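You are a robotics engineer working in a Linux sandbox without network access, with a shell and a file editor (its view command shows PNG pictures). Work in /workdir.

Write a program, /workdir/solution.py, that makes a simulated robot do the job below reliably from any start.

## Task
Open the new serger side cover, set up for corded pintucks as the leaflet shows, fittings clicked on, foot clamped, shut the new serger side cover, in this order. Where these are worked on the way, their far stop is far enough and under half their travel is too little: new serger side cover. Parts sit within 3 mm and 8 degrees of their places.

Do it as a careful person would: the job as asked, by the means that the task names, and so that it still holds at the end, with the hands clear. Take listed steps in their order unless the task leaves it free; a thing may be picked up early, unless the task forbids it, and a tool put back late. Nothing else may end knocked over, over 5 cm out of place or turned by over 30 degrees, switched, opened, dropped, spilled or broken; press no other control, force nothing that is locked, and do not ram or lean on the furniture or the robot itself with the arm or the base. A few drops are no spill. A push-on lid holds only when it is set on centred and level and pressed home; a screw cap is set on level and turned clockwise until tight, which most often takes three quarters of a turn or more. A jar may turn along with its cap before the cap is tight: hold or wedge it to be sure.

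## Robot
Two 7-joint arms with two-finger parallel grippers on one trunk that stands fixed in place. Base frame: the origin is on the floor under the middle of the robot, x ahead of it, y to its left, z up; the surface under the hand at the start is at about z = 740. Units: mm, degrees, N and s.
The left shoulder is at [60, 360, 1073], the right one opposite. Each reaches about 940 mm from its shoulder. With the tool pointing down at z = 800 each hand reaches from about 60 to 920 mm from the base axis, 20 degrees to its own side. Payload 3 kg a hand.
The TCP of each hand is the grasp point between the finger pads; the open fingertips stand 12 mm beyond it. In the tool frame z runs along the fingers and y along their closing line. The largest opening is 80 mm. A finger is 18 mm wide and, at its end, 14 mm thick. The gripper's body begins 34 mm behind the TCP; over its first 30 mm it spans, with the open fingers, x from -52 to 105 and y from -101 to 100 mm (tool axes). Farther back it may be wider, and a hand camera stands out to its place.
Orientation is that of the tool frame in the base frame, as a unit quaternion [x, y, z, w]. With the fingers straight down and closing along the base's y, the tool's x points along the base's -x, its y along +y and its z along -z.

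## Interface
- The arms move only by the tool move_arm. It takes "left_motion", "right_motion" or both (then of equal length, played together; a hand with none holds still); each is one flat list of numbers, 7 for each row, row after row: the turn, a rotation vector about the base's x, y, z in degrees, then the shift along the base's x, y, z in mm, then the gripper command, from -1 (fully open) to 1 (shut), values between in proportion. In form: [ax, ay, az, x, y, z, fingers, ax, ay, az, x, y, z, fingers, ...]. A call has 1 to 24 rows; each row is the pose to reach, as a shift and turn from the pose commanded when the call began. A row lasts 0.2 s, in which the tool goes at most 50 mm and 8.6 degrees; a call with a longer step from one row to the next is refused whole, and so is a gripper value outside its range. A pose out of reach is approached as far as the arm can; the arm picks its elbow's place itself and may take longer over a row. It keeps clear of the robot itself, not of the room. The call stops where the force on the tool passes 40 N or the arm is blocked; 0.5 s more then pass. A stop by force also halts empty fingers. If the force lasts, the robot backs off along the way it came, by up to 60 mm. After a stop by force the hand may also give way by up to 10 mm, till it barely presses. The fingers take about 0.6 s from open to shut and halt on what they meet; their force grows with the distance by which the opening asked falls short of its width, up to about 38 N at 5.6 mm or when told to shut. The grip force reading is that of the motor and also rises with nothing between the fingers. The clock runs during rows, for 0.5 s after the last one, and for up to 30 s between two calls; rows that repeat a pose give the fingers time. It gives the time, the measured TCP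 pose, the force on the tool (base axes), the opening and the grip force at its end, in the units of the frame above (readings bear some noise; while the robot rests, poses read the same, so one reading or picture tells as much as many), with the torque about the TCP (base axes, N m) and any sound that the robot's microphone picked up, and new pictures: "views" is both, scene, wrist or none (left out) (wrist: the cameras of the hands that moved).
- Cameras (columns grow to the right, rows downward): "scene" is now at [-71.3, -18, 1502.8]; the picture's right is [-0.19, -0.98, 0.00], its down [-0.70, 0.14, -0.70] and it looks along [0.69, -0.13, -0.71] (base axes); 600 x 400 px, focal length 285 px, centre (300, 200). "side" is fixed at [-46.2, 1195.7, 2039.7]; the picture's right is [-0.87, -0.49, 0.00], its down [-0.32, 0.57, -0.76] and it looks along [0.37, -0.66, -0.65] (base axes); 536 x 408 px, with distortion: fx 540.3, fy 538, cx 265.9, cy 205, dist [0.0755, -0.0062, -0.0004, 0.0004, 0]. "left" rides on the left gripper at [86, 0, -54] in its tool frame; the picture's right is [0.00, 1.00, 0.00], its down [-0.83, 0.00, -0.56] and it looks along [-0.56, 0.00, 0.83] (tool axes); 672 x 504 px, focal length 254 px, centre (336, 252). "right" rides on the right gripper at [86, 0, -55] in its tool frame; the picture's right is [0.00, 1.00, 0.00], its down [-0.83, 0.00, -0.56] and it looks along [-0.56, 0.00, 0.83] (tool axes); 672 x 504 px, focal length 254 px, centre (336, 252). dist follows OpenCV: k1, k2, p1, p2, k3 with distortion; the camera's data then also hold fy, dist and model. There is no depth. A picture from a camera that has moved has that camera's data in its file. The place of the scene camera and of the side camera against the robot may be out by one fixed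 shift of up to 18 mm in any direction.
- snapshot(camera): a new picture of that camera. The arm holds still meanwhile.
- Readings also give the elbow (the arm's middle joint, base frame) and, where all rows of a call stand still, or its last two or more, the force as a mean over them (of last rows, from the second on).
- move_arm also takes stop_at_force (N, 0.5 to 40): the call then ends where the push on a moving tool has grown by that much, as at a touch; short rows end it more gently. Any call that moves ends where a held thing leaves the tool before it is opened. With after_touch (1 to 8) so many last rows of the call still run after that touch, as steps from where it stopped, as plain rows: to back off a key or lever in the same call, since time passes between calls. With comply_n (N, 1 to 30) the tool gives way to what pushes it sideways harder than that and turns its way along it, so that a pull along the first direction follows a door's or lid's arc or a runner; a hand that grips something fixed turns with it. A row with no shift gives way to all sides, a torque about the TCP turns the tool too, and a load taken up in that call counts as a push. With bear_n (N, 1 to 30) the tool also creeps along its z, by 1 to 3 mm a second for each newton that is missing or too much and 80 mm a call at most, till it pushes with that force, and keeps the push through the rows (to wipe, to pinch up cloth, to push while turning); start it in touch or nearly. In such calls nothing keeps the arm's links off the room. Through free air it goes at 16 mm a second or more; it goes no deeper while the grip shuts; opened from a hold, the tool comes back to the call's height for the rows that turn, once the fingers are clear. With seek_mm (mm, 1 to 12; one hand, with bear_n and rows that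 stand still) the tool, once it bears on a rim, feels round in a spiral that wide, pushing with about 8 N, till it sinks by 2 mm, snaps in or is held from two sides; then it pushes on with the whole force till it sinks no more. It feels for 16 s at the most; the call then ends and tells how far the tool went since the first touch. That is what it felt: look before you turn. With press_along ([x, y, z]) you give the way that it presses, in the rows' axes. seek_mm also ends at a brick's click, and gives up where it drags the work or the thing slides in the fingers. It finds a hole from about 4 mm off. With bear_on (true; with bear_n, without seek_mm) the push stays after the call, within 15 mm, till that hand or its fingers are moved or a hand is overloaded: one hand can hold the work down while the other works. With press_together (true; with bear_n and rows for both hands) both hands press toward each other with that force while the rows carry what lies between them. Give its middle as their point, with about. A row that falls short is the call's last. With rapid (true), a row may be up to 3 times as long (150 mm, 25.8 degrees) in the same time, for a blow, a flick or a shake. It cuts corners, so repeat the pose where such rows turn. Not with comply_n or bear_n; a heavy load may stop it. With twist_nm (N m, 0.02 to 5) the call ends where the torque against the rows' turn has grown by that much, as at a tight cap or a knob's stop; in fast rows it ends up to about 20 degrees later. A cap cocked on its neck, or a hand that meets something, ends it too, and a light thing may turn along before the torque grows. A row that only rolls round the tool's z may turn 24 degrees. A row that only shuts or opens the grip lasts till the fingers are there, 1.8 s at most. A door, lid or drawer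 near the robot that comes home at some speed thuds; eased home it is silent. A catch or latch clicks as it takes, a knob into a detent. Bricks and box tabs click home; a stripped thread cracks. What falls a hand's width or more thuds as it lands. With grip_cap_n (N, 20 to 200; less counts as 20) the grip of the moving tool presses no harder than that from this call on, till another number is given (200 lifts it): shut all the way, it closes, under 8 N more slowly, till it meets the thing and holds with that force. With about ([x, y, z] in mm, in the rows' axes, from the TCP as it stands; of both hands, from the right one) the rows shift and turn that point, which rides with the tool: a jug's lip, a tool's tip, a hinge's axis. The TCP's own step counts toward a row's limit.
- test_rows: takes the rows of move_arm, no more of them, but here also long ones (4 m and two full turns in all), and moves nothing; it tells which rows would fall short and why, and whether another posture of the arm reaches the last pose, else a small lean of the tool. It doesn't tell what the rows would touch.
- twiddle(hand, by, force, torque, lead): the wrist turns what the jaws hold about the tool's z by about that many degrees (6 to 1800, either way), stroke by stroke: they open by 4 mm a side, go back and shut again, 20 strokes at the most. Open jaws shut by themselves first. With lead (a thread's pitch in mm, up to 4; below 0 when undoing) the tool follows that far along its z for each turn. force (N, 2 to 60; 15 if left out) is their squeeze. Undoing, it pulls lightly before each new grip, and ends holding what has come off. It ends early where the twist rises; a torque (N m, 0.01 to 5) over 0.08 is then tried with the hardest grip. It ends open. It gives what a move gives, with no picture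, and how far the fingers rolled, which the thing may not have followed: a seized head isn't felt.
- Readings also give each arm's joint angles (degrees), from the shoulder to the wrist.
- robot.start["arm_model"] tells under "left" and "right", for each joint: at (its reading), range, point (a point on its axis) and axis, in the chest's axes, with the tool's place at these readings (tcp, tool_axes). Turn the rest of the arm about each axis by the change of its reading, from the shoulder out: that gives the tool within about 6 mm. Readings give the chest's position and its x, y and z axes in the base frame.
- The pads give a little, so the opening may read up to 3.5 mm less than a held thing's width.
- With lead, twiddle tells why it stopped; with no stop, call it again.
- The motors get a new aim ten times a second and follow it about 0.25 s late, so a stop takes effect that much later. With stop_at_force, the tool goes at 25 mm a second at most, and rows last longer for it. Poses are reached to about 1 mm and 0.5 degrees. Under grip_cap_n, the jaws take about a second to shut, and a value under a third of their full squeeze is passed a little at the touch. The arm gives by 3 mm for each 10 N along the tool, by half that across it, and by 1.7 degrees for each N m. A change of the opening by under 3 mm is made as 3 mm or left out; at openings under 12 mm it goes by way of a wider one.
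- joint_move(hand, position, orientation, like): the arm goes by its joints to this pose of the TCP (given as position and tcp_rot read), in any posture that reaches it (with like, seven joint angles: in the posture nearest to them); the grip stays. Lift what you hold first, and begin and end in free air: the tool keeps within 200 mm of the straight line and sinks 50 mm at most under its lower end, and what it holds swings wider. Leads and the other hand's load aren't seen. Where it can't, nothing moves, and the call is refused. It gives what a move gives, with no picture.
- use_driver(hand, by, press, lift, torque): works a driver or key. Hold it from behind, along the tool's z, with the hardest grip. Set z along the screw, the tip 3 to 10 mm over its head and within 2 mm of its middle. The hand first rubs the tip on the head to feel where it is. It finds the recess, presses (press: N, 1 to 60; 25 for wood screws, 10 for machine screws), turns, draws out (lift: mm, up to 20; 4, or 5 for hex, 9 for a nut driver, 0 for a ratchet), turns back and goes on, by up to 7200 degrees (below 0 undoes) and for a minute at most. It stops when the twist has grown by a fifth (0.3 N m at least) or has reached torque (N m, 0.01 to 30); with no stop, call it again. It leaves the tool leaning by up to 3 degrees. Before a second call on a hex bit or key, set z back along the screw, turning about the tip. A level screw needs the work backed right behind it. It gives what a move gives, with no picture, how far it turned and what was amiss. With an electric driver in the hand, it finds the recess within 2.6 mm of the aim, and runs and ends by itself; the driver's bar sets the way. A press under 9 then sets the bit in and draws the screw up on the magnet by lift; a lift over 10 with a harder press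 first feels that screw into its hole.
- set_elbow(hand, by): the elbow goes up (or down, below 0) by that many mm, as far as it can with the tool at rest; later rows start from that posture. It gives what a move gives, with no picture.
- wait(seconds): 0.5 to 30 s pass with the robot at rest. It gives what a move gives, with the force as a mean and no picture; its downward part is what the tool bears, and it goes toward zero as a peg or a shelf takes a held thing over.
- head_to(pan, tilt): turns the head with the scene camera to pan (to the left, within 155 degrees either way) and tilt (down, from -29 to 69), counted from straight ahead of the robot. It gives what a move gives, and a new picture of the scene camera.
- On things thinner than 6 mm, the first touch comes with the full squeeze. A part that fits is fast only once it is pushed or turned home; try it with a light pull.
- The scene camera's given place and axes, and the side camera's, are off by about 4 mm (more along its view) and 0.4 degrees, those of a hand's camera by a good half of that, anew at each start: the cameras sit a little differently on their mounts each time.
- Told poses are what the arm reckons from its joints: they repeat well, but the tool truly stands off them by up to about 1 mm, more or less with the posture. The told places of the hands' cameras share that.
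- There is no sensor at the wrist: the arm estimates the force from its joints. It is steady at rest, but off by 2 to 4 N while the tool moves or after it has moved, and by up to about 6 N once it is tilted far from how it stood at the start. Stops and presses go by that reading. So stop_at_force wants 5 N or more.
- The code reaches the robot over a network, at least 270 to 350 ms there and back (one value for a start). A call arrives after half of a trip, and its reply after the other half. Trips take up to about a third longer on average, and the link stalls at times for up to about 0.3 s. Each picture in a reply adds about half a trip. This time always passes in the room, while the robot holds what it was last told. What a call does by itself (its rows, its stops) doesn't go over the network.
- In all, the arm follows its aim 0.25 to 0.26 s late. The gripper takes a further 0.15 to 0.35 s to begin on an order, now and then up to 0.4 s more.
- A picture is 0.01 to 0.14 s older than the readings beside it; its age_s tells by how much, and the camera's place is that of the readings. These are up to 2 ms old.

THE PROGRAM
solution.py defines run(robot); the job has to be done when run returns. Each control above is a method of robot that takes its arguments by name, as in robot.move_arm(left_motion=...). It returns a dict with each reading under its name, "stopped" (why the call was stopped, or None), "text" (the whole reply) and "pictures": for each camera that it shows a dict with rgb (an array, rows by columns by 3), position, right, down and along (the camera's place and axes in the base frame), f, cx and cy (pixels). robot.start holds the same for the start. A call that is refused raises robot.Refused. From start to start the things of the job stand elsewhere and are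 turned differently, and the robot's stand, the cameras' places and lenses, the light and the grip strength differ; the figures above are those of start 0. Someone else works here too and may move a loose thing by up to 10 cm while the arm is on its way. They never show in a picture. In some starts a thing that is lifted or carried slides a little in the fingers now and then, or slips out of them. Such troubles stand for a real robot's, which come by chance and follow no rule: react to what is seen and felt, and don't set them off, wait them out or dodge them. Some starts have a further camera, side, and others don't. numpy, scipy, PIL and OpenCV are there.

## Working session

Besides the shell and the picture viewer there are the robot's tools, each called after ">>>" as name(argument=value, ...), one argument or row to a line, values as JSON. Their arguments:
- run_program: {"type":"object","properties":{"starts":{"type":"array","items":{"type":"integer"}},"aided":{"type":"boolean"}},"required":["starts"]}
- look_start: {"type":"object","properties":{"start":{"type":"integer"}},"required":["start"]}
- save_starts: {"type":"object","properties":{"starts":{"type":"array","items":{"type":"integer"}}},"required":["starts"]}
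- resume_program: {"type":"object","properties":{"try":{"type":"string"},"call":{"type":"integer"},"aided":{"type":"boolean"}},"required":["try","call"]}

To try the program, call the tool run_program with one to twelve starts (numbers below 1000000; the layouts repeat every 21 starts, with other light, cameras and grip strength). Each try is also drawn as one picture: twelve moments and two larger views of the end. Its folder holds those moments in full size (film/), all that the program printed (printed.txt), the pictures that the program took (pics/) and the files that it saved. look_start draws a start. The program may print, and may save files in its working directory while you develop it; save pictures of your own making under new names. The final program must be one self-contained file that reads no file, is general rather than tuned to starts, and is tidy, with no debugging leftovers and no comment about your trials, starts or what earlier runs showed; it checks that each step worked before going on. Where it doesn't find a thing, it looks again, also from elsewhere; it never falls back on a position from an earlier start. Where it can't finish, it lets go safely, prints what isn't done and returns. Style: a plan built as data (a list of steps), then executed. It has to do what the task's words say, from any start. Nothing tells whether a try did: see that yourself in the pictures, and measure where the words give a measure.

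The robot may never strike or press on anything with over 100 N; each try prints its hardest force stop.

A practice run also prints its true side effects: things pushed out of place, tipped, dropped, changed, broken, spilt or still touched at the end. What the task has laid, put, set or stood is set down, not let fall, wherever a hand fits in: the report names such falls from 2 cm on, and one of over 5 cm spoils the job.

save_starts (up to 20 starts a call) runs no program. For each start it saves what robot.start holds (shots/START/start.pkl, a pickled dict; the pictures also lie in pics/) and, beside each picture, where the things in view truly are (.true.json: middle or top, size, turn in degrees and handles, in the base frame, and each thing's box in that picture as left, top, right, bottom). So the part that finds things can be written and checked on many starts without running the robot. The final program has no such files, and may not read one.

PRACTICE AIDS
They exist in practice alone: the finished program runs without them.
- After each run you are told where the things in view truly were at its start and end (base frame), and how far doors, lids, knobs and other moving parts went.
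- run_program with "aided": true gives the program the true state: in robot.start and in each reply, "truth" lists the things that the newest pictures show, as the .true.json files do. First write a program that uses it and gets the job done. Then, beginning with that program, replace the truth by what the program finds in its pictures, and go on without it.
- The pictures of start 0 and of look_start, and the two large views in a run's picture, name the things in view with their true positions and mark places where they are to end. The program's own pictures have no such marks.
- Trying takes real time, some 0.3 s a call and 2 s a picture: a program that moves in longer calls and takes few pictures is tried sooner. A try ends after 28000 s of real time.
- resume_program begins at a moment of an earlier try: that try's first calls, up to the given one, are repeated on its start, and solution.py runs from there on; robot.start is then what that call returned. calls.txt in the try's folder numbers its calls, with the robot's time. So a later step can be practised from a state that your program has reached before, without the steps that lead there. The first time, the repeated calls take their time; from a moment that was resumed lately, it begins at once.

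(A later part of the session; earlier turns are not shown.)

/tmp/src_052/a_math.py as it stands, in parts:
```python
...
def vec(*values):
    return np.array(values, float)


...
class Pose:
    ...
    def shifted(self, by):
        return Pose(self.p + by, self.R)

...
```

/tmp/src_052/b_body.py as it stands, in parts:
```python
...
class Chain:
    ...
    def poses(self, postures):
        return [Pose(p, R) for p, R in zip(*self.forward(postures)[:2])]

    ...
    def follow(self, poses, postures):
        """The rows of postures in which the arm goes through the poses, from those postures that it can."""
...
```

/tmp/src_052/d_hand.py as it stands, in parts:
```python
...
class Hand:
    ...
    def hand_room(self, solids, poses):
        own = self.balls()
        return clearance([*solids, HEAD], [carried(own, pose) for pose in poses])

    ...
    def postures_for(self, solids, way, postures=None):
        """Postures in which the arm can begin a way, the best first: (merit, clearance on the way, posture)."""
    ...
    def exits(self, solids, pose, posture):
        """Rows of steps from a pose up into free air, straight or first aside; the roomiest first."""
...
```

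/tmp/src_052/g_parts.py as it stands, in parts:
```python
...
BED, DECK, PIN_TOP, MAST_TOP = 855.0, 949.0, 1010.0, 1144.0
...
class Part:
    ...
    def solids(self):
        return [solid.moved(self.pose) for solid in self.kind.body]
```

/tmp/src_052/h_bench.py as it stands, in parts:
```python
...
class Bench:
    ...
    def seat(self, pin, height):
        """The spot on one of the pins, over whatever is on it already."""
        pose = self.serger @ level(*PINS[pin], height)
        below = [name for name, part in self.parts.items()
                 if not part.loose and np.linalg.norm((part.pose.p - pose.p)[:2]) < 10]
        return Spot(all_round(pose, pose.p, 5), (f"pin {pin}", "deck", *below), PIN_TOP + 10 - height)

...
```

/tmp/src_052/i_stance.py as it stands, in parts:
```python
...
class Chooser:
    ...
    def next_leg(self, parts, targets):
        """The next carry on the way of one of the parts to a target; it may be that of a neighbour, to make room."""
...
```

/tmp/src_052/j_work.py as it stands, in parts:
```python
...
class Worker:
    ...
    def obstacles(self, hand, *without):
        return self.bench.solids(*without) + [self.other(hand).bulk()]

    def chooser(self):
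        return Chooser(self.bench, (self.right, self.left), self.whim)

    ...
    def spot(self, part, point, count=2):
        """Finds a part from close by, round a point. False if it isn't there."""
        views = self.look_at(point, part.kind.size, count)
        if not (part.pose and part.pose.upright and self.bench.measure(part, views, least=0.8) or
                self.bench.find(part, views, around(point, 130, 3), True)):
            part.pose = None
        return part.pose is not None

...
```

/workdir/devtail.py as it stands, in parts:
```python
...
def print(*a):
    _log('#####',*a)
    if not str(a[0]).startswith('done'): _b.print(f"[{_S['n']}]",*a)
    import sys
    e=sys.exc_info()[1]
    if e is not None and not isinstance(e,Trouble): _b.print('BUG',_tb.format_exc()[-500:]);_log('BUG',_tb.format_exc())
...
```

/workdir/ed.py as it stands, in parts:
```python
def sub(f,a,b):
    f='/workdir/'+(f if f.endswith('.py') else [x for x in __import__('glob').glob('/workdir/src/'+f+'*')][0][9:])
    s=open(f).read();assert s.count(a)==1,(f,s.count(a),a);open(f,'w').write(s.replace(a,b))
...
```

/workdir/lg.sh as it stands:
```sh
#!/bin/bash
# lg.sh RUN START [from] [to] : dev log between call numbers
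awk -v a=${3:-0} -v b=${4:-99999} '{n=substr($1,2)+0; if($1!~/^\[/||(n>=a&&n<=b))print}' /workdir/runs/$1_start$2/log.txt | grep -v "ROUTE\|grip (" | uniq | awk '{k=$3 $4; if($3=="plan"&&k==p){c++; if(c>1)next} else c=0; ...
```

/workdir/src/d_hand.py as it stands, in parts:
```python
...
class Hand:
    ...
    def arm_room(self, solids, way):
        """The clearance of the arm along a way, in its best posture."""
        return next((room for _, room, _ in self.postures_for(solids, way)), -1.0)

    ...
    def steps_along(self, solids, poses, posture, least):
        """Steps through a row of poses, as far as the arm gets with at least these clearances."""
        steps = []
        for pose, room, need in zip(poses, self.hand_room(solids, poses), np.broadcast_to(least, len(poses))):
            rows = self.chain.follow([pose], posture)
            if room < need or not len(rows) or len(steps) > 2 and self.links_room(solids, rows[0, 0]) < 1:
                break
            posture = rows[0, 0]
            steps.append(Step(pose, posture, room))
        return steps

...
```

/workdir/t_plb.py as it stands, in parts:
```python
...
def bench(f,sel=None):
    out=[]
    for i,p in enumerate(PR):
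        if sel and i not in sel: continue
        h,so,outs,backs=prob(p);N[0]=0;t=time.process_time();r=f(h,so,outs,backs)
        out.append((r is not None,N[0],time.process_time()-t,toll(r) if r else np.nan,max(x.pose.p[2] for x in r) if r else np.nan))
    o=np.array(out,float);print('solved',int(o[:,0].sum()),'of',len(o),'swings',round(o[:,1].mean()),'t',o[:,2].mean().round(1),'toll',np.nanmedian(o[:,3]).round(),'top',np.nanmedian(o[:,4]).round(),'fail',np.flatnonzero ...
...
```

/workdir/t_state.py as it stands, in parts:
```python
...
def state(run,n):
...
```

```bash
cd /workdir; cat src/h_bench.py
```

```text
# ---------------------------------------------------------------- what stands where

REACH = (vec(150, -1100), vec(1150, 900))
SURE = 0.62


def around(centre, radius, spacing):
    places = grid(centre[:2] - radius, centre[:2] + radius, spacing).reshape(-1, 3)
    return places[np.linalg.norm((places - centre)[:, :2], axis=1) <= radius]


def crossings(found):
    """The points in the room that matched pixels show."""
    points = [np.empty((0, 3))]
    for a, here, b, there in found:
        rays_a, rays_b = a.rays(here), b.rays(there)
        across = np.cross(rays_a, rays_b)
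        good = (np.abs(passing(a, here, b, there)) < 0.6) & (np.linalg.norm(across, axis=1) > 0.15)
        depths = np.sum(np.cross(b.pose.p - a.pose.p, rays_b) * across, 1) / (np.sum(across ** 2, 1) + 1e-9)
        points.append((a.pose.p + rays_a * depths[:, None])[good & (depths > 0)])
    return np.vstack(points)


def in_stand(bar):
    return bar.upright and bar.p[2] < TABLE + 25


def fit_in_stand(views, stand):
    """Fits the wooden stand, then the thread bar in it, which leans a little toward its long arm: (support, pose)."""
    near = [stand.shifted(by) for by in (0 * Z, *rings((5, 0), (10, 0), count=5))]
    stands, stand = best_fit(views, STAND.shape, near, STAND.leeway(stand), reaches=(5, 3, 2, 1.5))
    score, pose = best_fit(views, BAR_IN_STAND, [stand @ Pose(10 * Z, turn(Y, 0.5))], (0.1, 0.1, 0.1, 0.1, 0.1, 3),
                           reaches=(6, 4, 3, 2, 2))
    return score * (stands > SURE), pose


def tees(points, count=6):
    """The poses of the thread bar in which it best follows a cloud of points, from threes of them drawn at random."""
    if len(points) < 30:
        return []
    a, b, c = points[CHANCE.integers(len(points), size=(3, 20000))]
    along = unit(b - a + 1e-6)
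    joints = a + along * np.sum((c - a) * along, 1, keepdims=True)
    stem, span, *arms = (np.linalg.norm(run, axis=1) for run in (joints - c, b - a, a - joints, b - joints))
    fitting = (stem > 50) & (stem < 180) & (span > 70) & (np.maximum(*arms) < 175)
    along, joints, up = along[fitting], joints[fitting], unit((joints - c)[fitting])
    probes = joints[:, None] + np.concatenate([along[:, None] * np.linspace(-85, 165, 18)[:, None],
                                               up[:, None] * np.linspace(-170, -15, 12)[:, None]], 1)
    scores = np.maximum(1 - cKDTree(points).query(probes, distance_upper_bound=10)[0] / 10, 0).mean(1)
    return [placed(np.c_[along[k], np.cross(up[k], along[k]), up[k]], joints[k], 174 * Z)
            for k in np.argsort(-scores)[:count]]


class Spot:
    """The poses in which a part rests or may rest somewhere, the things under it, and the lift that frees it.

    The offset is where it is let go, in its own frame at rest: higher or at a lean, where no hand fits in else.
    """

    def __init__(self, poses, ground, rise, cost=0.0, offset=ORIGIN):
        self.poses, self.ground, self.rise, self.cost, self.offset = poses, ground, rise, cost, offset
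        self.floor = {"bed": BED, "deck": DECK}.get(ground[0], TABLE) - 0.5

    def raised(self, by):
        return Spot(self.poses, self.ground, self.rise - by, 6 + by / 15, Pose(by * Z))

    def leaning(self, offset, cost):
        return Spot(self.poses, self.ground, self.rise, self.cost + cost, offset)


class Bench:
    """The serger, its parts and all else on the table, as last seen."""

    def __init__(self):
        kinds = {"guide": GUIDE, "foot": FOOT, "reel": REEL, "cap": CAP, "bar": BAR, "stand": STAND,
                 **{f"holder {k}": HOLDER for k in (1, 2, 3)},
                 **{f"{colour} cone": cone_kind(colour) for colour in ("orange", "yellow", "blue")}}
        self.parts = {name: Part(name, kind) for name, kind in kinds.items()}
        self.serger, self.plate, self.cover, self.clutter, self.bare = None, None, 0.0, [], None

    def cover_frame(self, angle):
        return self.serger @ Pose(HINGE, turn(X, -angle))

    def things(self):
        """The solids of everything, by name."""
        things = {"table": [Block((*REACH[0], TABLE - 40), (*REACH[1], TABLE))], "clutter": self.clutter}
        if self.serger:
            things.update({name: [solid.moved(self.serger)] for name, solid in SERGER_BODY.items()})
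            things.update({name: [solid.moved(self.cover_frame(self.cover))] for name, solid in COVER_BODY.items()})
        return {**things, **{name: part.solids() for name, part in self.parts.items() if part.pose}}

    def solids(self, *without):
        return [solid for name, solids in self.things().items() if name not in without for solid in solids]

    def named(self, *names):
        return [solid for name, solids in self.things().items() if name in names for solid in solids]

    def lacking(self, parts):
        other = copy.copy(self)
        other.parts = {name: part for name, part in self.parts.items() if part not in parts}
        return other

    def spot_of(self, part):
        pose, kind = part.located().pose, part.kind
        height, poses = kind.lowest(pose), all_round(pose, part.middle(), 5) if kind.any_yaw(pose.R) else [pose]
        if kind is BAR and pose.upright:
            return Spot(poses, ("stand", "table"), 75) if in_stand(pose) else Spot(poses, ("mast",), 0)
        if height < BED - 10:
            return Spot(poses, ("table",), 160 if kind.is_round else 45)
        if height < DECK - 10:
            return Spot(poses, ("bed", "cover top"), 12)
        pins = [k for k, pin in enumerate(PINS) if np.linalg.norm(self.serger.local(pose.p)[:2] - pin) < 6]
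        return Spot(poses, self.seat(pins[0], height).ground if pins else ("deck",), max(PIN_TOP + 10 - height, 20))

    def seat(self, pin, height):
        """The spot on one of the pins, over whatever is on it already."""
        pose = self.serger @ level(*PINS[pin], height)
        below = [name for name, part in self.parts.items()
                 if not part.loose and np.linalg.norm((part.pose.p - pose.p)[:2]) < 10]
        return Spot(all_round(pose, pose.p, 5), (f"pin {pin}", "deck", *below), PIN_TOP + 10 - height)

    def free_places(self, low, high, wanted, avoid=()):
        """Places on bare table between two corners, the free ones near the wanted one first."""
        places = grid(low, high, 20).reshape(-1, 3) + TABLE * Z
        points = self.serger.at(places)
        bare = ndimage.map_coordinates(self.bare, (points[:, :2] - REACH[0]).T / 10, order=1)
        room = distances([*self.solids("table"), *avoid], points + 30 * Z, 110.0)
        scores = np.minimum(3 * bare, room) - 0.1 * np.linalg.norm(places[:, :2] - wanted, axis=1)
        return points[np.argsort(-scores)][:12]

    def find_serger(self, views):
        """From its red label, with its front turned any way toward the robot."""
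        label, rough = Shape([LABEL]), Shape([LABEL], SERGER.edges)
        for pose, in likely(views, label, [level(0, 0, 0)], grid(*REACH, 5).reshape(-1, 3), 8):
            starts = [spun(pose, yaw, pose.at(label.middle)) for yaw in range(-72, 73, 8)]
            _, pose = best_fit(views, rough, starts, (10, 10, 0, 0, 0, 5), reaches=(10, 6, 3))
            pose, shares = fit(views, SERGER, pose, (5, 5, 0, 0, 0, 2))
            if support(shares) > SURE:
                self.serger = pose
                return
        raise Trouble("the serger isn't to be seen")

    def sightings(self, kind, views, places, turns, heights, count=6):
        """Where a kind of part seems to rest over the places, in these turns: (support, pose), the best first."""
        found, machine = [], self.named(*SERGER_BODY, *COVER_BODY)
        for R, height in itertools.product(turns, heights):
            ledges = self.named("deck") if height > BED else self.named("bed", "cover top")
            raised = distances(ledges, places + (np.clip(height, BED, DECK) - 4) * Z) < 0
            attitudes = kind.attitudes(R, height)
            groups = likely(views, kind.shape, attitudes, places[raised == (height >= BED)], count)
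            found += search(views, kind.shape, groups, kind.leeway(attitudes[0]), machine)
        return sorted(found, key=lambda pair: -pair[0] - 0.04 * pair[1].upright)

    def candidates(self, part, views, places, fallen=False):
        """The poses in which a part seems to rest over the places, where no other one is; the likeliest first."""
        kind, upright = part.kind, [np.eye(3)]
        if kind is BAR:
            stands = self.sightings(STAND, views, places, upright, [TABLE], 10)[:4]
            found = [self.refit(part, views, stand @ level(0, 0, 10, yaw)) for _, stand in stands for yaw in (0, 180)]
            found += self.stray_bars(views, places) if fallen else []
        else:
            found = self.sightings(kind, views, places, upright, kind.heights)
            if fallen:
                found += self.sightings(kind, views, places, kind.falls, [TABLE], 4)
                found += self.sightings(kind, views, places, upright + kind.falls, [BED, DECK], 2)
                found += [self.refit(part, views, self.serger @ level(*pin, z)) for pin, z in self.seats(kind)]
        if part.pose:
            found.append(self.refit(part, views, part.pose))
        others = [other.middle() for other in self.parts.values()
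                  if other.pose and other is not part and other.kind is not STAND]
        centre, poses = places.mean(0), []
        for score, pose in sorted(found, key=lambda pair: 3e-4 * np.linalg.norm((pair[1].p - centre)[:2]) * fallen -
                                  pair[0] - 0.04 * pair[1].upright):
            middle = pose.at(kind.shape.middle)
            if score > SURE and all(np.linalg.norm(middle - other) > 20 for other in others):
                poses.append(pose)
                others.append(middle)
        return poses

    def find(self, part, views, places, fallen=False):
        poses = self.candidates(part, views, places, fallen)
        if poses:
            self.note(part, poses[0])
        return bool(poses)

    def note(self, part, pose):
        part.pose = pose
        if part.kind is BAR and in_stand(pose):
            self.parts["stand"].pose = level(*pose.p[:2], TABLE, pose.yaw)

    @staticmethod
    def seats(kind):
        """The pins that a kind of part goes on, and how high it sits there."""
        if kind in (REEL, CAP):
            return [(PINS[3], DECK + 36 * (kind is CAP))]
        return [(pin, DECK + 4 * (kind is not HOLDER)) for pin in PINS[:3] if kind.is_round]

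    def stray_bars(self, views, places):
        """Where the thread bar seems to be: in the mast, or anywhere among what is new in the views."""
        in_mast = [self.serger @ level(*MAST, MAST_TOP - BAR_DEPTH, yaw) for yaw in range(0, 360, 10)]
        found = [best_fit(views, BAR.shape, in_mast, (0.5, 0.5, 1, 0.5, 0.5, 5), reaches=(8, 4, 2, 2))]
        for pose in tees(self.novelties(views, places)):
            near = [view for view in views if view.shows(view.project(pose.at(150 * Z)))]
            score, pose = best_fit(near, BAR.shape, [pose], (5, 5, 5, 3, 3, 3), reaches=(6, 4, 3, 2, 1.5))
            fall = max(BAR.falls, key=lambda R: R[2] @ pose.R[2])
            flat = BAR.resting(turn(Z, pose.yaw) @ fall, vec(*pose.at(BAR.shape.middle)[:2], TABLE))
            found.append((score - 0.1, pose))
            found.append(best_fit(near, BAR.shape, [flat], BAR.leeway(flat), reaches=(6, 4, 3, 2, 1.5)))
        return found

    def novelties(self, views, places):
        """Points over the places that several views show as new, apart from the things that are known."""
        cells = (places[:, None] + np.arange(TABLE + 4, MAST_TOP + 100, 5)[:, None] * Z).reshape(-1, 3)
        votes, known = np.zeros(len(cells), np.int8), self.named(*self.parts, *COVER_BODY)
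        for view in (view for view in views if "new" in view.masks):
            votes += view.shows(view.project(cells), view.masks["new"] & ~view.covered_by(known))
        return cells[votes >= 4][distances(self.solids("table", "clutter"), cells[votes >= 4]) > 0]

    def floor_at(self, point):
        """How high the top is that lies under a point."""
        return next((top for top, names in ((DECK, ["deck"]), (BED, ["bed", "cover top"]))
                     if point[2] > top and distances(self.named(*names), vec(*point[:2], top - 4)) < 0), TABLE)

    def find_all(self, views):
        """Finds the serger, and then the parts as they stand at first: the foot is near the guide."""
        self.find_serger(views)
        guide = self.parts["guide"]
        for part in self.parts.values():
            areas = [(self.serger.at((0, -200, 0)), radius, 5) for radius in (560, 800)]
            if part.kind is FOOT:
                areas = [(guide.pose.p, radius, 2.5) for radius in (80, 180) if guide.pose]
            if part.kind is not STAND:
                any(self.find(part, views, around(*area)) for area in areas)

    def lies_open(self, part, view):
        """Whether a view should show the part, if it is still where it was."""
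        points = part.pose.at(part.kind.shape.corners)
        return (view.shows(view.project(points)).mean() > 0.85 and np.linalg.norm(view.pose.p - part.pose.p) < 450 and
                in_sight(view, points.mean(0), self.solids(part.name, "table", "stand", "clutter"), 6))

    @staticmethod
    def refit(part, views, pose, reaches=(12, 6, 3, 2, 2)):
        if part.kind is BAR and in_stand(pose):
            return fit_in_stand(views, level(*pose.p[:2], TABLE, pose.yaw))
        leeway = (0.5, 0.5, 1, 0.5, 0.5, 5) if part.kind is BAR and pose.upright else part.kind.leeway(pose)
        return best_fit(views, part.kind.shape, [pose], leeway, reaches=reaches)

    def measure(self, part, views, reaches=(12, 6, 3, 2, 2), least=SURE):
        """Fits a part anew where it was last seen. False if it isn't there; views level with it tell only that."""
        score, pose = self.refit(part, views, part.pose, reaches)
        in_mast = part.kind is BAR and pose.upright and not in_stand(pose)
        if max(abs(unit(view.pose.p - pose.at(174 * in_mast * Z))[2]) for view in views) < 0.3:
            return score > least and np.linalg.norm(pose.p - part.pose.p) < 10
        if score > least:
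            self.note(part, pose)
        return score > least

    def review(self, view):
        """Follows up the loose parts that a view no longer shows in their places. Returns their names."""
        moved = []
        for part in self.parts.values():
            if part.loose and part.pose and part.kind.is_round and self.lies_open(part, view):
                before, (colour, points) = part.pose, part.kind.shape.pieces[0]
                if view.tinted(colour, before.at(0.8 * points + 0.2 * points.mean(0))).mean() < 0.45:
                    if not (self.measure(part, [view]) or self.find(part, [view], around(before.p, 130, 4))):
                        part.unplace()
                    if part.pose and np.linalg.norm(part.pose.p - before.p) < 6:
                        part.pose = before
                    else:
                        moved.append(part.name)
        return moved

    def find_plate(self, view):
        """Notes the serger's frame as one close view of the needle plate shows it."""
        frame, shares = fit([view], PLATE, self.serger, (2, 2, 1, 0, 0, 0.5), reaches=(5, 3, 2, 1.5))
        self.plate = frame if support(shares) > SURE else self.serger

    def map_clutter(self, views, found):
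        """Maps what else stands on the table: by where no bare top is seen, and by matched pixels."""
        cells, known = grid(*REACH, 10), self.solids("table", "clutter")
        levels = TABLE + np.arange(0, 230, 12.0)
        points = cells[:, :, None] + levels[:, None] * Z
        bare, filled = np.zeros((2, *points.shape[:-1]))
        for view in views:
            free, rgb = view.clear & ~view.covered_by(known), view.raw / view.white
            plain = (rgb.min(-1) > 0.45) & (np.ptp(rgb, axis=-1) < 0.2 * rgb.max(-1))
            pixels = view.project(points)
            bare += view.shows(pixels, plain & free)
            filled += view.shows(pixels, ~plain & free)
        table = ndimage.binary_opening((bare[..., 0] >= 2) & (bare[..., 0] > 2 * filled[..., 0]), iterations=2)
        hidden = bare[..., 0] + filled[..., 0] < 2
        top = ndimage.binary_fill_holes(ndimage.binary_closing(table | hidden, iterations=4))
        stacked = np.cumprod((filled >= 2) & (filled > 2.5 * bare), -1).sum(-1) * ndimage.binary_erosion(top)
        heights = ndimage.grey_dilation(np.where(stacked > 3, TABLE + 12.0 * stacked, 0), 3)
        spots = crossings(found)
        spots = spots[(spots[:, 2] > TABLE + 25) & (spots[:, 2] < MAST_TOP) &
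                      ((spots[:, :2] > REACH[0]) & (spots[:, :2] < REACH[1])).all(1)]
        spots = spots[distances(known, spots) > 20]
        spots = spots[cKDTree(spots).query_ball_point(spots, 30, return_length=True) >= 6]
        printed = np.zeros_like(heights)
        np.maximum.at(printed, tuple(np.int32((spots[:, :2] - REACH[0]) / 10 + 0.5).T), spots[:, 2] + 25)
        disc = np.linalg.norm(grid((-3, -3), (3, 3), 1), axis=-1) < 3.3
        beside_known = distances(known, cells + (TABLE + 20) * Z, 60.0) < 50
        heights = np.maximum(heights * ~beside_known, ndimage.grey_dilation(printed, footprint=disc))
        self.clutter, self.bare = [Relief(cells, heights)], ndimage.distance_transform_edt(table, 10)
```

```bash
cd /workdir; export OMP_NUM_THREADS=1; cat > t_tmp.py <<'E'
from t_state import *
j=state('052_start121',368)
h=j.right;cap=j.parts['cap']
T=[j.bench.seat(3,DECK+36)]
leg=j.chooser().next_leg([cap],T)
for st in (leg.take,leg.leave):
    way=[st.pose.shifted(by) for by in (st.empty,0*Z,*st.loaded)]
    print([(round(m,2),round(r),q.round()) for m,r,q in h.postures_for(j.bench.solids('cap',*st.spot.ground),way)[:3]])
h.joints=np.array([0.0, -4.0, -4.0, 149.0, -165.0, -30.0, 118.0]);h.pose=h.aim=h.chain.poses(h.joints[None])[0].shifted(vec(1,1,1));h.gap=h.opening=19
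print(h.pose.p)
cap.pose=None
print([len(x) for x in h.exits(j.obstacles(h),h.aim,h.joints)])
print(h.chain.follow([h.pose],h.joints))
E
python t_tmp.py; sed -n 1,122p src/a_math.py
```

```text
[(np.float64(-1.07), 36, array([ -24.,   14.,   17.,  149., -161.,  -12.,  109.])), (np.float64(-1.9), 36, array([ -38.,   16.,   43.,  150.,  161.,  -12., -203.])), (np.float64(-1.9), 36, array([ -43.,   16.,   52.,  151.,  147.,  -12., -186.]))]
[(np.float64(0.61), 36, array([ 10.,   8.,   5., 111.,  10.,  58., -75.])), (np.float64(0.61), 36, array([ 10.,   8.,   5., 111.,  10.,  58., -75.])), (np.float64(0.61), 36, array([  9.,   8.,   6., 111.,  10.,  58., -75.]))]
[ 347.17848083 -331.58249789  917.56310843]
[2, 1, 1, 1, 1, 1, 1, 1]
[[[   0.67415547   -3.96910323   -4.61216386  148.88746457 -165.
    -30.          118.        ]]]
"""Sets a serger up for corded pintucks with two arms.

Lengths are in mm, angles in degrees, forces in N. Places on the serger are given in its own
frame (u to its back, v to its left, z up from the floor), whose origin is on the side cover's hinge.
"""
import collections
import contextlib
import copy
import functools
import itertools
import math

import cv2
import numpy as np
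from scipy import ndimage
from scipy.optimize import least_squares
from scipy.sparse.csgraph import dijkstra
from scipy.spatial import cKDTree, distance_matrix
from scipy.spatial.transform import Rotation

X, Y, Z = np.eye(3)
TABLE = 740.0
CHANCE = np.random.default_rng(1)


class Trouble(Exception):
    """A step did not do what it should."""


class Refusal(Trouble):
    """The robot hasn't begun on an order."""


# ---------------------------------------------------------------- geometry

def vec(*values):
    return np.array(values, float)


def unit(v):
    v = np.asarray(v, float)
    return v / np.linalg.norm(v, axis=-1, keepdims=True)


def turn(axis, degrees):
    """The rotation matrix about a unit axis."""
    a = math.radians(degrees)
    k = np.array([[0, -axis[2], axis[1]], [axis[2], 0, -axis[0]], [-axis[1], axis[0], 0]])
    return np.eye(3) + math.sin(a) * k + (1 - math.cos(a)) * k @ k


def rotation_vector(matrix):
    """Axis times angle, in degrees."""
    return np.degrees(cv2.Rodrigues(np.ascontiguousarray(matrix))[0].ravel())


def from_vector(degrees):
    return cv2.Rodrigues(np.radians(np.asarray(degrees, float)))[0]


def heading(v):
    return math.degrees(math.atan2(v[1], v[0]))


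def wrapped(degrees):
    return (degrees + 180.0) % 360.0 - 180.0


def corners(low, high):
    return np.array(list(itertools.product(*zip(low, high))), float)


def rings(*profile, count=28):
    """The corners of a round piece, from (radius, height) pairs."""
    around = np.arange(count) * 2 * math.pi / count
    return np.array([(r * math.cos(a), r * math.sin(a), z) for r, z in profile for a in around])


def grid(low, high, spacing):
    x, y = np.meshgrid(*[np.arange(a, b + spacing / 2, spacing) for a, b in zip(low[:2], high[:2])], indexing="ij")
    return np.stack([x, y, 0 * x], -1)


class Pose:
    """A place and an orientation; also the frame that they span."""

    def __init__(self, p, R=np.eye(3)):
        self.p, self.R = np.array(p, float), np.array(R, float)

    def __matmul__(self, other):
        return Pose(self.at(other.p), self.R @ other.R)

    def at(self, points):
        return np.asarray(points, float) @ self.R.T + self.p

    def local(self, points):
        return (np.asarray(points, float) - self.p) @ self.R

    def inverse(self):
        return Pose(-self.p @ self.R, self.R.T)

    def shifted(self, by):
        return Pose(self.p + by, self.R)

    def backed(self, by):
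        return self.shifted(-by * self.R[:, 2])

    @property
    def upright(self):
        return self.R[2, 2] > 0.95

    @property
    def yaw(self):
        return heading(self.R[:, 0])


ORIGIN = Pose((0, 0, 0))


def level(x, y, z, yaw=0.0):
    return Pose((x, y, z), turn(Z, yaw))
```

```bash
cd /workdir; export OMP_NUM_THREADS=1; cat ed.py; cat > e_tmp.py <<'E'
from ed import *
sub('d_','''        """The clearance of the arm along a way, in its best posture."""
        return next((room for _, room, _ in self.postures_for(solids, way)), -1.0)''','''        """The clearance of the arm along a way, in its best posture; that of an awkward one counts for less."""
        return next((min(room, max(12 + 6 * merit, 2)) for merit, room, _ in self.postures_for(solids, way)), -1.0)''')
sub('d_','''        """Steps through a row of poses, as far as the arm gets with at least these clearances."""
        steps = []
        for pose, room, need in zip(poses, self.hand_room(solids, poses), np.broadcast_to(least, len(poses))):
            rows = self.chain.follow([pose], posture)
''','''        """Steps through a row of poses from a posture, as far as the arm gets with at least these clearances."""
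        steps = []
        for pose, room, need in zip(poses, self.hand_room(solids, poses), np.broadcast_to(least, len(poses))):
            rows = self.chain.follow([pose], posture) if steps else posture[None, None]
''')
E
python e_tmp.py; python -c "import dev"; (python t_choose.py 0 1 2 3 4 5 6 7 8 9 10 > /tmp/ch_a.txt 2>&1 &  python t_choose.py 11 12 13 14 15 16 17 18 19 20 > /tmp/ch_b.txt 2>&1; wait); cat /tmp/ch_a.txt /tmp/ch_b.txt
```

```text
def sub(f,a,b):
    f='/workdir/'+(f if f.endswith('.py') else [x for x in __import__('glob').glob('/workdir/src/'+f+'*')][0][9:])
    s=open(f).read();assert s.count(a)==1,(f,s.count(a),a);open(f,'w').write(s.replace(a,b))
def between(f,a,b,new):
    """replace from the start of a up to (not including) b"""
    f='/workdir/'+(f if f.endswith('.py') else [x for x in __import__('glob').glob('/workdir/src/'+f+'*')][0][9:])
    s=open(f).read();assert s.count(a)==1,(f,s.count(a),a);i=s.index(a);j=s.index(b,i+1) if b else len(s);open(f,'w').write(s[:i]+new+s[j:])
0 foo:L35(9,7) gui:L30(12,11) hol:R10 hol:R10 hol:R40(6s,11) yel:R0 ora:R0 blu:R0 ree:R-60(12,6) cap:R10(12,11) bar:R-90>90a60 17s
1 foo:L35(8,7) gui:L30(12,11) hol:R10 hol:R10 hol:R10 yel:R0 ora:R10 blu:R40(12s,12) ree:R-60(12,6) cap:R10(12,11) bar:R-90a0 16s
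2 foo:L35(8,7) gui:L30(3,11) hol:R40(12,11)^17 hol:R-10(12,11) hol:R-10(12,7) yel:R-50(12,9) ora:R-20(12,11) blu:R30 ree:R-60(12,6) cap:R10(12,11) bar:R-90(11,11)a0 49s
3 foo:L30(9,5) gui:L30(12,11) hol:R10 hol:R10 hol:R10 yel:R0 ora:R0 blu:R20(11s,12) ree:R-60(12s,6) cap:R10(12,11) bar:R90>-90a0 17s
4 foo:L30(9,5) gui:L30(12,11) hol:R10 hol:R10 hol:ASIDER0@t+R30(12s,12) yel:R0 ora:R0 blu:R0 ree:R-60(12,6) cap:R10(12,11) bar:R-90>90a40 16s
5 foo:L30(9,5) gui:L30(12,11) hol:R10 hol:R10 hol:R10 yel:R0 ora:R0 blu:R10 ree:R-60(12,6) cap:R10(12,11) bar:R-89a0 22s
6 foo:L35(9,7) gui:L30(12,11) hol:R10 hol:R10 hol:R10 yel:R0 ora:R0 blu:R50(12s,12) ree:R-60(12s,6) cap:R10(12,11) bar:R-90>90(7,12)a40 14s
7 foo:L35(8,7) gui:L30(12,11) hol:R10 hol:R10 hol:R10 yel:R0 ora:R0 blu:R40(12s,12) ree:R-60(12,6) cap:R10(12,11) bar:R-90>90a60 13s
8 foo:L30(9,5) gui:L30(12,11) hol:R10 hol:R10 hol:R10 yel:R0 ora:R0 blu:R0 ree:R-60(12,6) cap:R20 bar:R-90a0 26s
9 foo:L35(8,7) gui:L30(12,11) hol:L-30 hol:R-10 hol:R-50(7s,12) yel:R50(12,10) ora:R10 blu:R10 ree:R-60(12,6) cap:R10(12,11) bar:R-90>90a40 33s
10 foo:L30(9,5) gui:L30(12,11) hol:R10 hol:R10 hol:R10 yel:R0 ora:R0 blu:R0 ree:R-60(12,6) cap:R10(12,11) bar:R-90>90(8,12)a40 18s
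11 foo:L35(9,7) gui:L30(12,11) hol:R10 hol:R10 hol:R30(12s,12) yel:R0 ora:R0 blu:R0 ree:R-60(12,6) cap:R10(12,11) bar:R-90>90a40 13s
12 foo:L30(9,5) gui:L30(7,11) hol:R10 hol:R10 hol:R10 yel:R0 ora:R0 blu:R20(12s,12) ree:R-60(12,6) cap:R10(12,11) bar:R90>-90(11,12)a0 13s
13 foo:L35(8,7) gui:L30(12,11) hol:R0@b+L40(12,11)^17 hol:R10@b+L-30(11,11) hol:R-40(12,11)^17 yel:R0@b+L50 ora:R-50 blu:R50 ree:R-20(12,4) cap:R10(12,11) bar:R-90(11,11)a0 74s
14 foo:L20(7,12)@b+L30(12,6) gui:L30(12,11) hol:L30 hol:R-10 hol:R10(12,8) yel:R50(12,10) ora:R10 blu:R30(12s,12) ree:R-60(12,6) cap:R10(12,11) bar:R-89>90(9,12)a20 33s
15 foo:L35(8,7) gui:L30(12,11) hol:L20 hol:R-10 hol:R0(12,11) yel:R50(12,10) ora:R10 blu:R10 ree:R-60(12s,6) cap:R10(12,11) bar:R-90>90a80 30s
16 foo:L30(9,5) gui:L30(12,11) hol:R10 hol:R10 hol:R10 yel:R0 ora:R0 blu:R0 ree:R-60(12s,6) cap:R20 bar:R-90(11,12)a0 26s
17 foo:L35(9,7) gui:L30(12,11) hol:R30(12,4) hol:R-10(12,11) hol:R30(12,4) yel:R50 ora:R20 blu:R40(12s,11) ree:R-20(12,4) cap:R10(12,11) bar:R-90>90a60 49s
18 foo:L35(9,7) gui:L30(12,11) hol:L20(11,12) hol:R-10 hol:R-50 yel:R50(12,10) ora:R10 blu:R40(10s,12) ree:R-60(12,6) cap:R10(12,11) bar:R-90a0 26s
19 foo:L30(9,5) gui:L30(12,11) hol:R10 hol:R10 hol:ASIDER20@t+R20(12s,12) yel:R0 ora:R0 blu:R20 ree:R-60(12s,6) cap:R10(12,11) bar:R-90(11,12)a0 46s
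20 foo:L35(8,7) gui:L30(12,11) hol:R10 hol:R10 hol:R10(11s,12) yel:R0 ora:R0 blu:R0 ree:R-60(12s,6) cap:R10(12,11) bar:R-90>90a20 14s
```

```bash
cd /workdir; N=60 ./lg.sh 052 118 100 215; cat runs/052_start118/printed.txt | tail -30
```

```text
[100 t228]   touch short 1.1 [-29.6, 15.3, 834.7]
[105 t242] ##### done: open the side cover
[110 t252]   look right [-115.3, -69.8, 924.8] az 20 tilt 0 gap 80.2
[110 t252]   plate [-0.2, -1.6, 0.6] yaw 0.1 lean 0
[110 t252]   at plate foot [-62.9, -69.7, 854.4] -90.6
[115 t264]   call move_arm right [-82.1, -71.2, 870.8] F [0.6, 1.8, 0.0] gap 30.0 [] stopped in row 9 (right hand): the force 
[115 t264]   touch short 3.8 [-82.1, -71.2, 870.8]
[129 t290]   look right [-114.7, -69.8, 925.4] az 20 tilt 0 gap 80.2
[129 t290]   plate [0.0, -1.4, 1.0] yaw -0.1 lean 0
[129 t290]   at plate foot [-29.4, -70.2, 854.0] -87.7
[129 t290] ##### done: slide the foot under the presser bar
[139 t312]   call move_arm left [-24.3, 47.7, 914.9] F [-5.3, 2.1, 1.9] gap 0.0 ['heard: click']  
[142 t317] ##### done: clamp the foot with the lever
[147 t328]   look right [-115.2, -70.9, 925.0] az 20 tilt 0 gap 80.2
[147 t328]   plate [-0.4, -1.5, 1.0] yaw -0.1 lean 0
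[147 t328]   at plate foot [-29.4, -70.9, 854.0] -88.6
[153 t341]   call move_arm right [-49.8, -72.7, 870.7] F [3.6, 1.1, 0.9] gap 30.4 [] stopped in row 9 (right hand): the force 
[153 t341]   touch short 3.8 [-49.8, -72.7, 870.7]
[167 t366]   look right [-114.8, -69.6, 925.3] az 20 tilt 0 gap 79.8
[167 t366]   plate [-0.0, -1.6, 0.9] yaw -0.1 lean 0
[167 t366]   at plate foot [-31.4, -70.7, 854.1] -86.9
[167 t366] ##### done: try the foot with a light pull
[169 t369]   look right [-114.8, -69.6, 925.3] az 20 tilt 0 gap 79.8
[169 t369]   plate [-0.1, -1.6, 1.0] yaw -0.0 lean 0
[169 t369]   at plate guide [-114.5, -119.6, 854.0] -41.5
[178 t387]   call move_arm right [-113.0, -124.8, 875.8] F [2.0, -0.8, -0.4] gap 14.1 [] stopped in row 11 (right hand): the forc 
[178 t387]   touch short 3.8 [-113.0, -124.8, 875.8]
[180 t390]   HOLD guide 9.5
[184 t398]   call move_arm right [-76.0, -71.5, 872.7] F [-0.6, 1.2, 1.9] gap 9.5 [] stopped in row 6 (right hand): the force 
[184 t398]   touch short 4.4 [-76.0, -71.5, 872.7]
[184 t398]   set_down height 1.3
[190 t408]   call move_arm right [-75.1, -71.9, 880.9] F [-0.5, -0.9, 2.5] gap 0.0 [] stopped in row 6 (right hand): the force 
[191 t410]   call move_arm right [-74.9, -71.7, 880.8] F [-0.9, -0.5, 3.6] gap 0.0 [] stopped in row 6 (right hand): the force 
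[191 t410]   touch short 5.0 [-74.9, -71.7, 880.8]
[195 t416]   call move_arm right [-74.8, -71.8, 879.2] F [-3.4, -1.3, 18.4] gap 0.0 ['heard: snap']  
[196 t418]   press True [-74.8, -72.1, 879.6]
[198 t421] ##### done: click the guide into its pocket
[198 t421]   move holder 1 right tilt 0 0 az 55 30 room 12 12 [0.0, 0.0, 160.0] bed [-102.0, -156.0, 855.0] yaw 10.0 lean 0 offset 0.0 [0.0, 0.0, 0.0] 26s
[202 t454]   look right [-186.0, -582.8, 921.9] az 55 tilt 0 gap 39.1
[204 t457]   look right [-185.8, -582.3, 827.1] az 55 tilt 0 gap 39.1
[204 t457]   measure approach holder 1 True [-184.7, -582.5, 740.0] yaw 35.0 lean 0 by [1.2, 0.7, 0.0] [0.94]
[204 t457]   measure approach holder 1 True [-184.9, -582.9, 740.0] yaw 35.0 lean 0 by [-0.1, -0.4, 0.0] [1.0, 0.85]
[206 t462]   touch short 0.4 [-185.1, -582.6, 771.8]
[207 t463]   HOLD holder 1 28.1
[211 t473]   carried 23 top 932
[212 t474]   look right [-102.1, -156.8, 911.9] az 30 tilt 0 gap 28.1
[215 t481]   call move_arm right [-101.6, -156.4, 886.7] F [1.5, -1.8, 1.6] gap 28.1 [] stopped in row 11 (right hand): the forc 
[215 t481]   touch short 3.9 [-101.6, -156.4, 886.7]
[215 t481]   set_down height -0.1
[298] trouble: put a cone holder on the right pin: no longer in its place: holder 3
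[627] trouble: stand the thread bar in the mast: the thread bar doesn't go into the mast
calls 736 cpu 217
```

```bash
cd /workdir; export OMP_NUM_THREADS=1; sed -n 1,60p t_fit.py; cat src/f_fit.py
```

```text
from t_cache import *
SHAPES={'holder':HOLDER.shape,'reel':REEL.shape,'cap':CAP.shape,'foot':FOOT.shape,'guide':GUIDE.shape,'stand':STAND.shape,**{c:cone_kind(c).shape for c in ('orange','yellow','blue')}}
def overlay(v,shape,pose,half=40,s=4,gain=1.0,found=True):
    c=v.project(pose.at(np.vstack([p for _,p in shape.pieces] or [shape.edges.reshape(-1,3)]))).mean(0).round().astype(int)
    M=np.array([[s,0,-(c[0]-half)*s],[0,s,-(c[1]-half)*s]],float)
    im=cv2.warpAffine(np.uint8(np.clip(v.raw/v.white*220*gain,0,255)),M,(2*half*s,2*half*s),flags=cv2.INTER_CUBIC)
    for col,spots,n in shape.outline(v,pose):
        px=v.project(pose.at(spots))
        if not len(px): continue
        off,clear=edges_near(v,col,px,n,2)
        for p,o,k in zip(px,off,clear):
            q=M@np.r_[p,1];cv2.circle(im,tuple(int(round(x)) for x in q),1 if s>3 else 0,(0,255,0) if k and abs(o)<1.2 else (255,0,255),-1)
    cv2.putText(im,getattr(v,'name',''),(2,10),0,0.35,(255,255,0))
    return im
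KIND={'cone holder':'holder','cord reel':'reel','reel cap':'cap','corded tuck foot':'foot','pintuck guide':'guide'}
def truth(s,vs=None):
    out=[]
    for t in things(s):
        if t['name'] in KIND: out.append((KIND[t['name']],level(*t['centre'][:2],t['foot_top_z'][0],t['yaw'])))
        if t['name']=='thread bar':
            B=level(*t['centre'][:2],740,t['yaw']+180);out.append(('stand',Pose(B.at((-40,-6.5,0)),B.R)))
        if t['name']=='serger cone':
            p=level(*t['centre'][:2],740)
            k=max(('orange','yellow','blue'),key=lambda c:sum(v.tinted(c,p.at((0,0,50))) for v in vs)) if vs else 'cone'
            out.append((k,p))
    return out
if __name__=='__main__':
    import time
    for run in RUNS:
        rig,vs,s=cached(run);line=[]
        for k,p in sorted(truth(s,vs),key=lambda t:t[0]):
            o=k in('foot','guide','stand')
            q,sh=fit(vs,SHAPES[k],p.shifted(vec(3,-3,0)),(10,10,0,0,0,10*o))
            d=q.p-p.p;line.append(f"{k[:3]}({d[0]:.1f},{d[1]:.1f}{f',{wrapped(q.yaw-p.yaw):.0f}' if o else ''}){support(sh)*100:.0f}")
        print(s,' '.join(line))


# ---------------------------------------------------------------- fitting shapes to pictures

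def depth_in(polygon, pixels):
    """How far inside a convex outline the pixels lie."""
    along = unit(np.roll(polygon, -1, 0) - polygon)
    return ((pixels[:, None] - polygon) * (along[:, ::-1] * (-1, 1))).sum(-1).min(1)


class Shape:
    """How a thing looks: convex pieces (colour, corners), the upper ones last, and straight edges.

    The colour "any" stands for an outline of either contrast; a piece without a colour only hides others.
    """

    def __init__(self, pieces=(), edges=()):
        self.pieces = [(colour, np.array(points, float)) for colour, points in pieces]
        self.edges = np.array(edges, float).reshape(-1, 2, 3)
        self.corners = np.vstack([points for _, points in self.pieces] or [self.edges[:, 0]])
        self.middle = (self.corners.min(0) + self.corners.max(0)) / 2
        self.tints = [(colour, points) for colour, points in self.pieces if colour not in (None, "any")]

    def outline(self, view, pose):
        """For each piece: its colour, points on the outline, and the way out in the picture."""
        hulls = []
        eye = pose.local(view.pose.p)
        for colour, points in self.pieces if eye[2] > self.middle[2] else self.pieces[::-1]:
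            pixels = view.project(pose.at(points))
            if pixels.min() < -5e3:
                return
            order = cv2.convexHull(np.float32(pixels), returnPoints=False)[:, 0]
            edge_on = np.ptp(points[:, 2]) == 0 and unit(eye - points[0])[2] < 0.2
            if len(order) > 2 and not edge_on:
                hulls.append((colour, points[order], pixels[order]))
        for k, (colour, points, _) in enumerate(hulls):
            if colour:
                spots, normals = self.along(view, pose, points, np.roll(points, -1, 0))
                pixels, free = view.project(pose.at(spots)), np.ones(len(spots), bool)
                for j, (other, _, polygon) in enumerate(hulls):
                    if j > k or j < k and other == colour:
                        free &= depth_in(polygon, pixels + normals) < -0.3
                yield colour, spots[free], normals[free]
        if len(self.edges):
            yield ("any", *self.along(view, pose, self.edges[:, 0], self.edges[:, 1]))

    @staticmethod
    def along(view, pose, a, b):
        """Evenly spaced points on the lines from a to b, with the lines' normals in the picture."""
        runs = view.project(pose.at(b)) - view.project(pose.at(a))
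        lengths = np.linalg.norm(runs, axis=1)
        lengths[lengths > 2000] = 0
        ends = np.cumsum(lengths)
        count = int(np.clip(ends[-1] / 2, 12, 240)) if ends[-1] > 6 else 0
        at = (np.arange(count) + 0.5) / max(count, 1) * ends[-1]
        line = np.searchsorted(ends, at)
        share = 1 - (ends[line] - at) / lengths[line]
        return a[line] + (b - a)[line] * share[:, None], unit(runs[line])[:, ::-1] * (1, -1)


def edges_near(view, colour, pixels, normals, reach):
    """How far along each normal the edge of a colour lies, and whether there is a clear one."""
    steps = np.arange(-reach - 2, reach + 2.1, 0.5)
    rgb = view.colours(pixels[:, None] + normals[:, None] * steps[:, None])
    if colour == "any":
        amount = rgb.mean(-1)
        drop = np.abs(amount[:, :-4] - amount[:, 4:]) / (amount.mean(1, keepdims=True) + 0.03)
    else:
        amount = strength(rgb, colour)
        drop = amount[:, :-4] - amount[:, 4:]
    steps, each = steps[2:-2], np.arange(len(pixels))
    peaks = np.where(drop >= ndimage.maximum_filter1d(drop, 3, axis=1), drop, 0)
    best = 2 + np.argmax((np.minimum(peaks, 0.3 + 0.3 * peaks) * (1 - 0.4 * (steps / reach) ** 2))[:, 2:-2], 1)
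    window = np.stack([drop[each, best + k] for k in range(-2, 3)], 1)
    weights = np.maximum(window - 0.6 * window[:, 2:3], 1e-6)
    clear = peaks[each, best] > 0.09
    if colour != "any":
        clear &= looks(rgb[each, best - 1], colour, 1.5)
    return steps[best] + weights @ np.arange(-1, 1.1, 0.5) / weights.sum(1), clear


def fit(views, shape, pose, leeway, axes=np.eye(3), reaches=(6, 3, 2, 1.5)):
    """Moves a shape onto its outline in the views.

    The leeway says how far it may shift along, and turn about, each of the axes. Returns the pose
    and, for each view that should show it, the share of the outline that was found.
    """
    leeway, start, x = vec(*leeway), pose, np.zeros(6)

    def moved(by):
        return Pose(start.p + axes @ (by * leeway)[:3], from_vector(axes @ (by * leeway)[3:]) @ start.R)
    for reach in reaches:
        pose, nudged = moved(x), [moved(x + 1e-3 * e) for e in np.eye(6)]
        slopes, offsets, shares = [np.empty((0, 6))], [np.empty(0)], []
        for view in views:
            found = shown = whole = 0
            for colour, spots, normals in shape.outline(view, pose):
                pixels = view.project(pose.at(spots))
                seen = view.shows(pixels + 2 * normals) & view.shows(pixels - 2 * normals)
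                whole += len(seen)
                if seen.any():
                    spots, normals, pixels = spots[seen], normals[seen], pixels[seen]
                    zoom = max(1.0, 0.55 * view.focal / view.pose.local(pose.at(spots))[:, 2].mean())
                    offset, clear = edges_near(view, colour, pixels, normals, reach * zoom)
                    slope = np.stack([((view.project(p.at(spots)) - pixels) * normals).sum(1) for p in nudged], 1)
                    slopes.append(slope[clear] * 1e3)
                    offsets.append(offset[clear])
                    found, shown = found + (clear & (np.abs(offset) < 1.2 * zoom)).sum(), shown + len(clear)
            if shown > 0.3 * whole:
                shares.append(found / shown)
        slope, offset, step = np.vstack(slopes), np.concatenate(offsets), np.zeros(6)
        for scale in (reach, reach / 2, reach / 4, reach / 4):
            weighted = slope.T / (1 + ((offset - slope @ step) / scale) ** 2)
            step = np.linalg.solve(weighted @ slope + np.eye(6), weighted @ offset - x)
        x = x + step
    return moved(x), shares


def support(shares):
    """One figure for how well a fit held: other things may hide the shape in half of the views."""
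    return float(np.mean(sorted(shares)[len(shares) // 2:])) if shares else 0.0


def best_fit(views, shape, starts, leeway, **options):
    """The best of the fits from several starts: (support, pose)."""
    pose, shares = max((fit(views, shape, start, leeway, **options) for start in starts),
                       key=lambda pair: sum(pair[1]) / (len(pair[1]) + 0.2))
    return support(shares), pose


def end_of_rod(view, top, end):
    """The pixel where a plain rod ends, going down it from a point toward and past the point where it should end."""
    a, b = view.project([top, end])
    line = a + np.arange(0, np.linalg.norm(b - a) + 40, 0.5)[:, None] * unit(b - a)
    line = line[view.shows(line)]
    strip = view.colours(line[:, None] + np.outer(np.arange(-2, 3), unit(b - a)[::-1] * (1, -1)))
    change = np.abs(strip[6:] - strip[:-6]).mean((1, 2))
    marked = np.flatnonzero(change > max(0.04, 3 * np.median(change[:60]))) if len(change) > 60 else []
    return line[3 + marked[0] + np.argmax(change[marked[0]:][:7])] if len(marked) else None


def agreement(views, colour, points, places):
    """How well the views show a colour on a piece, and others round it, with the piece at each of the places."""
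    middle, radius = points.mean(0), np.linalg.norm((points - points.mean(0))[:, :2], axis=1).max()
    inner = middle + 0.6 * (points[::len(points) // 8 + 1] - middle)
    outer = rings((1.2 * radius + 4, points[:, 2].min()), count=6) + middle * (1, 1, 0)
    total, weights = np.zeros(len(places)), np.full(len(places), 0.25 * len(views))
    for view in views:
        seen = np.flatnonzero(view.shows(view.project(places + middle)))
        inside, outside = (view.tinted(colour, places[seen, None] + probes).mean(1) for probes in (inner, outer))
        total[seen] += inside - outside
        weights[seen] += 1
    return total / weights


def likely(views, shape, attitudes, places, count):
    """For those of the places where a shape's colours, or something new, show best: the likeliest poses there."""
    compared = [view for view in views if "new" in view.masks]
    signs = [(compared, "new", points) for colour, points in shape.pieces[:2] if colour and compared]
    signs += [(views, colour, points) for colour, points in shape.tints]
    anchor = signs[0][2].mean(0)
    attitudes = [attitude.shifted(-attitude.at(anchor) * (1, 1, 0)) for attitude in attitudes]
    heights = attitudes[0].at(shape.corners)[:, 2]
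    probes = places[:, None] + np.outer(np.linspace(heights.min(), heights.max(), 4), Z)
    hints = sum(view.tinted(colour, probes).any(1) * 1 for some, colour, _ in signs for view in some)
    places = places[hints > (len(views) > 3)]
    scores = np.mean([[agreement(some, colour, attitude.at(points), places) for attitude in attitudes]
                      for some, colour, points in signs], 0)
    groups, size = [], np.clip(np.ptp(shape.corners, axis=0).max() / 2, 22, 40)
    while len(groups) < count and scores.max(initial=0) > 0.04:
        near = np.linalg.norm(places - places[np.argmax(scores.max(0))], axis=1) < size
        tops = scores[:, near].max(1)
        groups.append([attitudes[k].shifted(np.average(places[near], 0, np.maximum(scores[k, near] - 0.6 * tops[k], 0)))
                       for k in np.argsort(-tops)[:12] if tops[k] > 0.3 * tops.max()])
        scores[:, near] = 0
    return groups


def unhidden(eye, point, solids, margin=0.0):
    return distances(solids, np.linspace(eye, point, 40)[:-1]).min() > margin


def in_sight(view, point, solids, margin=0.0):
    """Whether a point is in the picture, with none of the solids before it."""
    return view.shows(view.project(point)) and unhidden(view.pose.p, point, solids, margin)


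def search(views, shape, groups, leeway, solids):
    """The best fit of a shape from each group of poses: (support, pose), the best first."""
    found = []
    for poses in groups:
        middle = poses[0].at(shape.middle)
        near = sorted((view for view in views if in_sight(view, middle + 10 * Z, solids)),
                      key=lambda view: np.linalg.norm(view.pose.p - middle))[:6]
        found.append(best_fit(near, shape, poses, leeway, reaches=(8, 5, 3, 2, 1.5)))
        if len(poses) > 1 and any(np.linalg.norm(view.pose.p - middle) < 250 for view in near):
            pivot = shape.tints[0][1].mean(0)
            poses = [spun(pose, yaw, pose.at(pivot)) for pose in poses for yaw in (-10, 0, 10)]
            found.append(best_fit(near, shape, poses, leeway, reaches=(3, 2, 1.5, 1.5)))
    return sorted(found, key=lambda pair: -pair[0])
```

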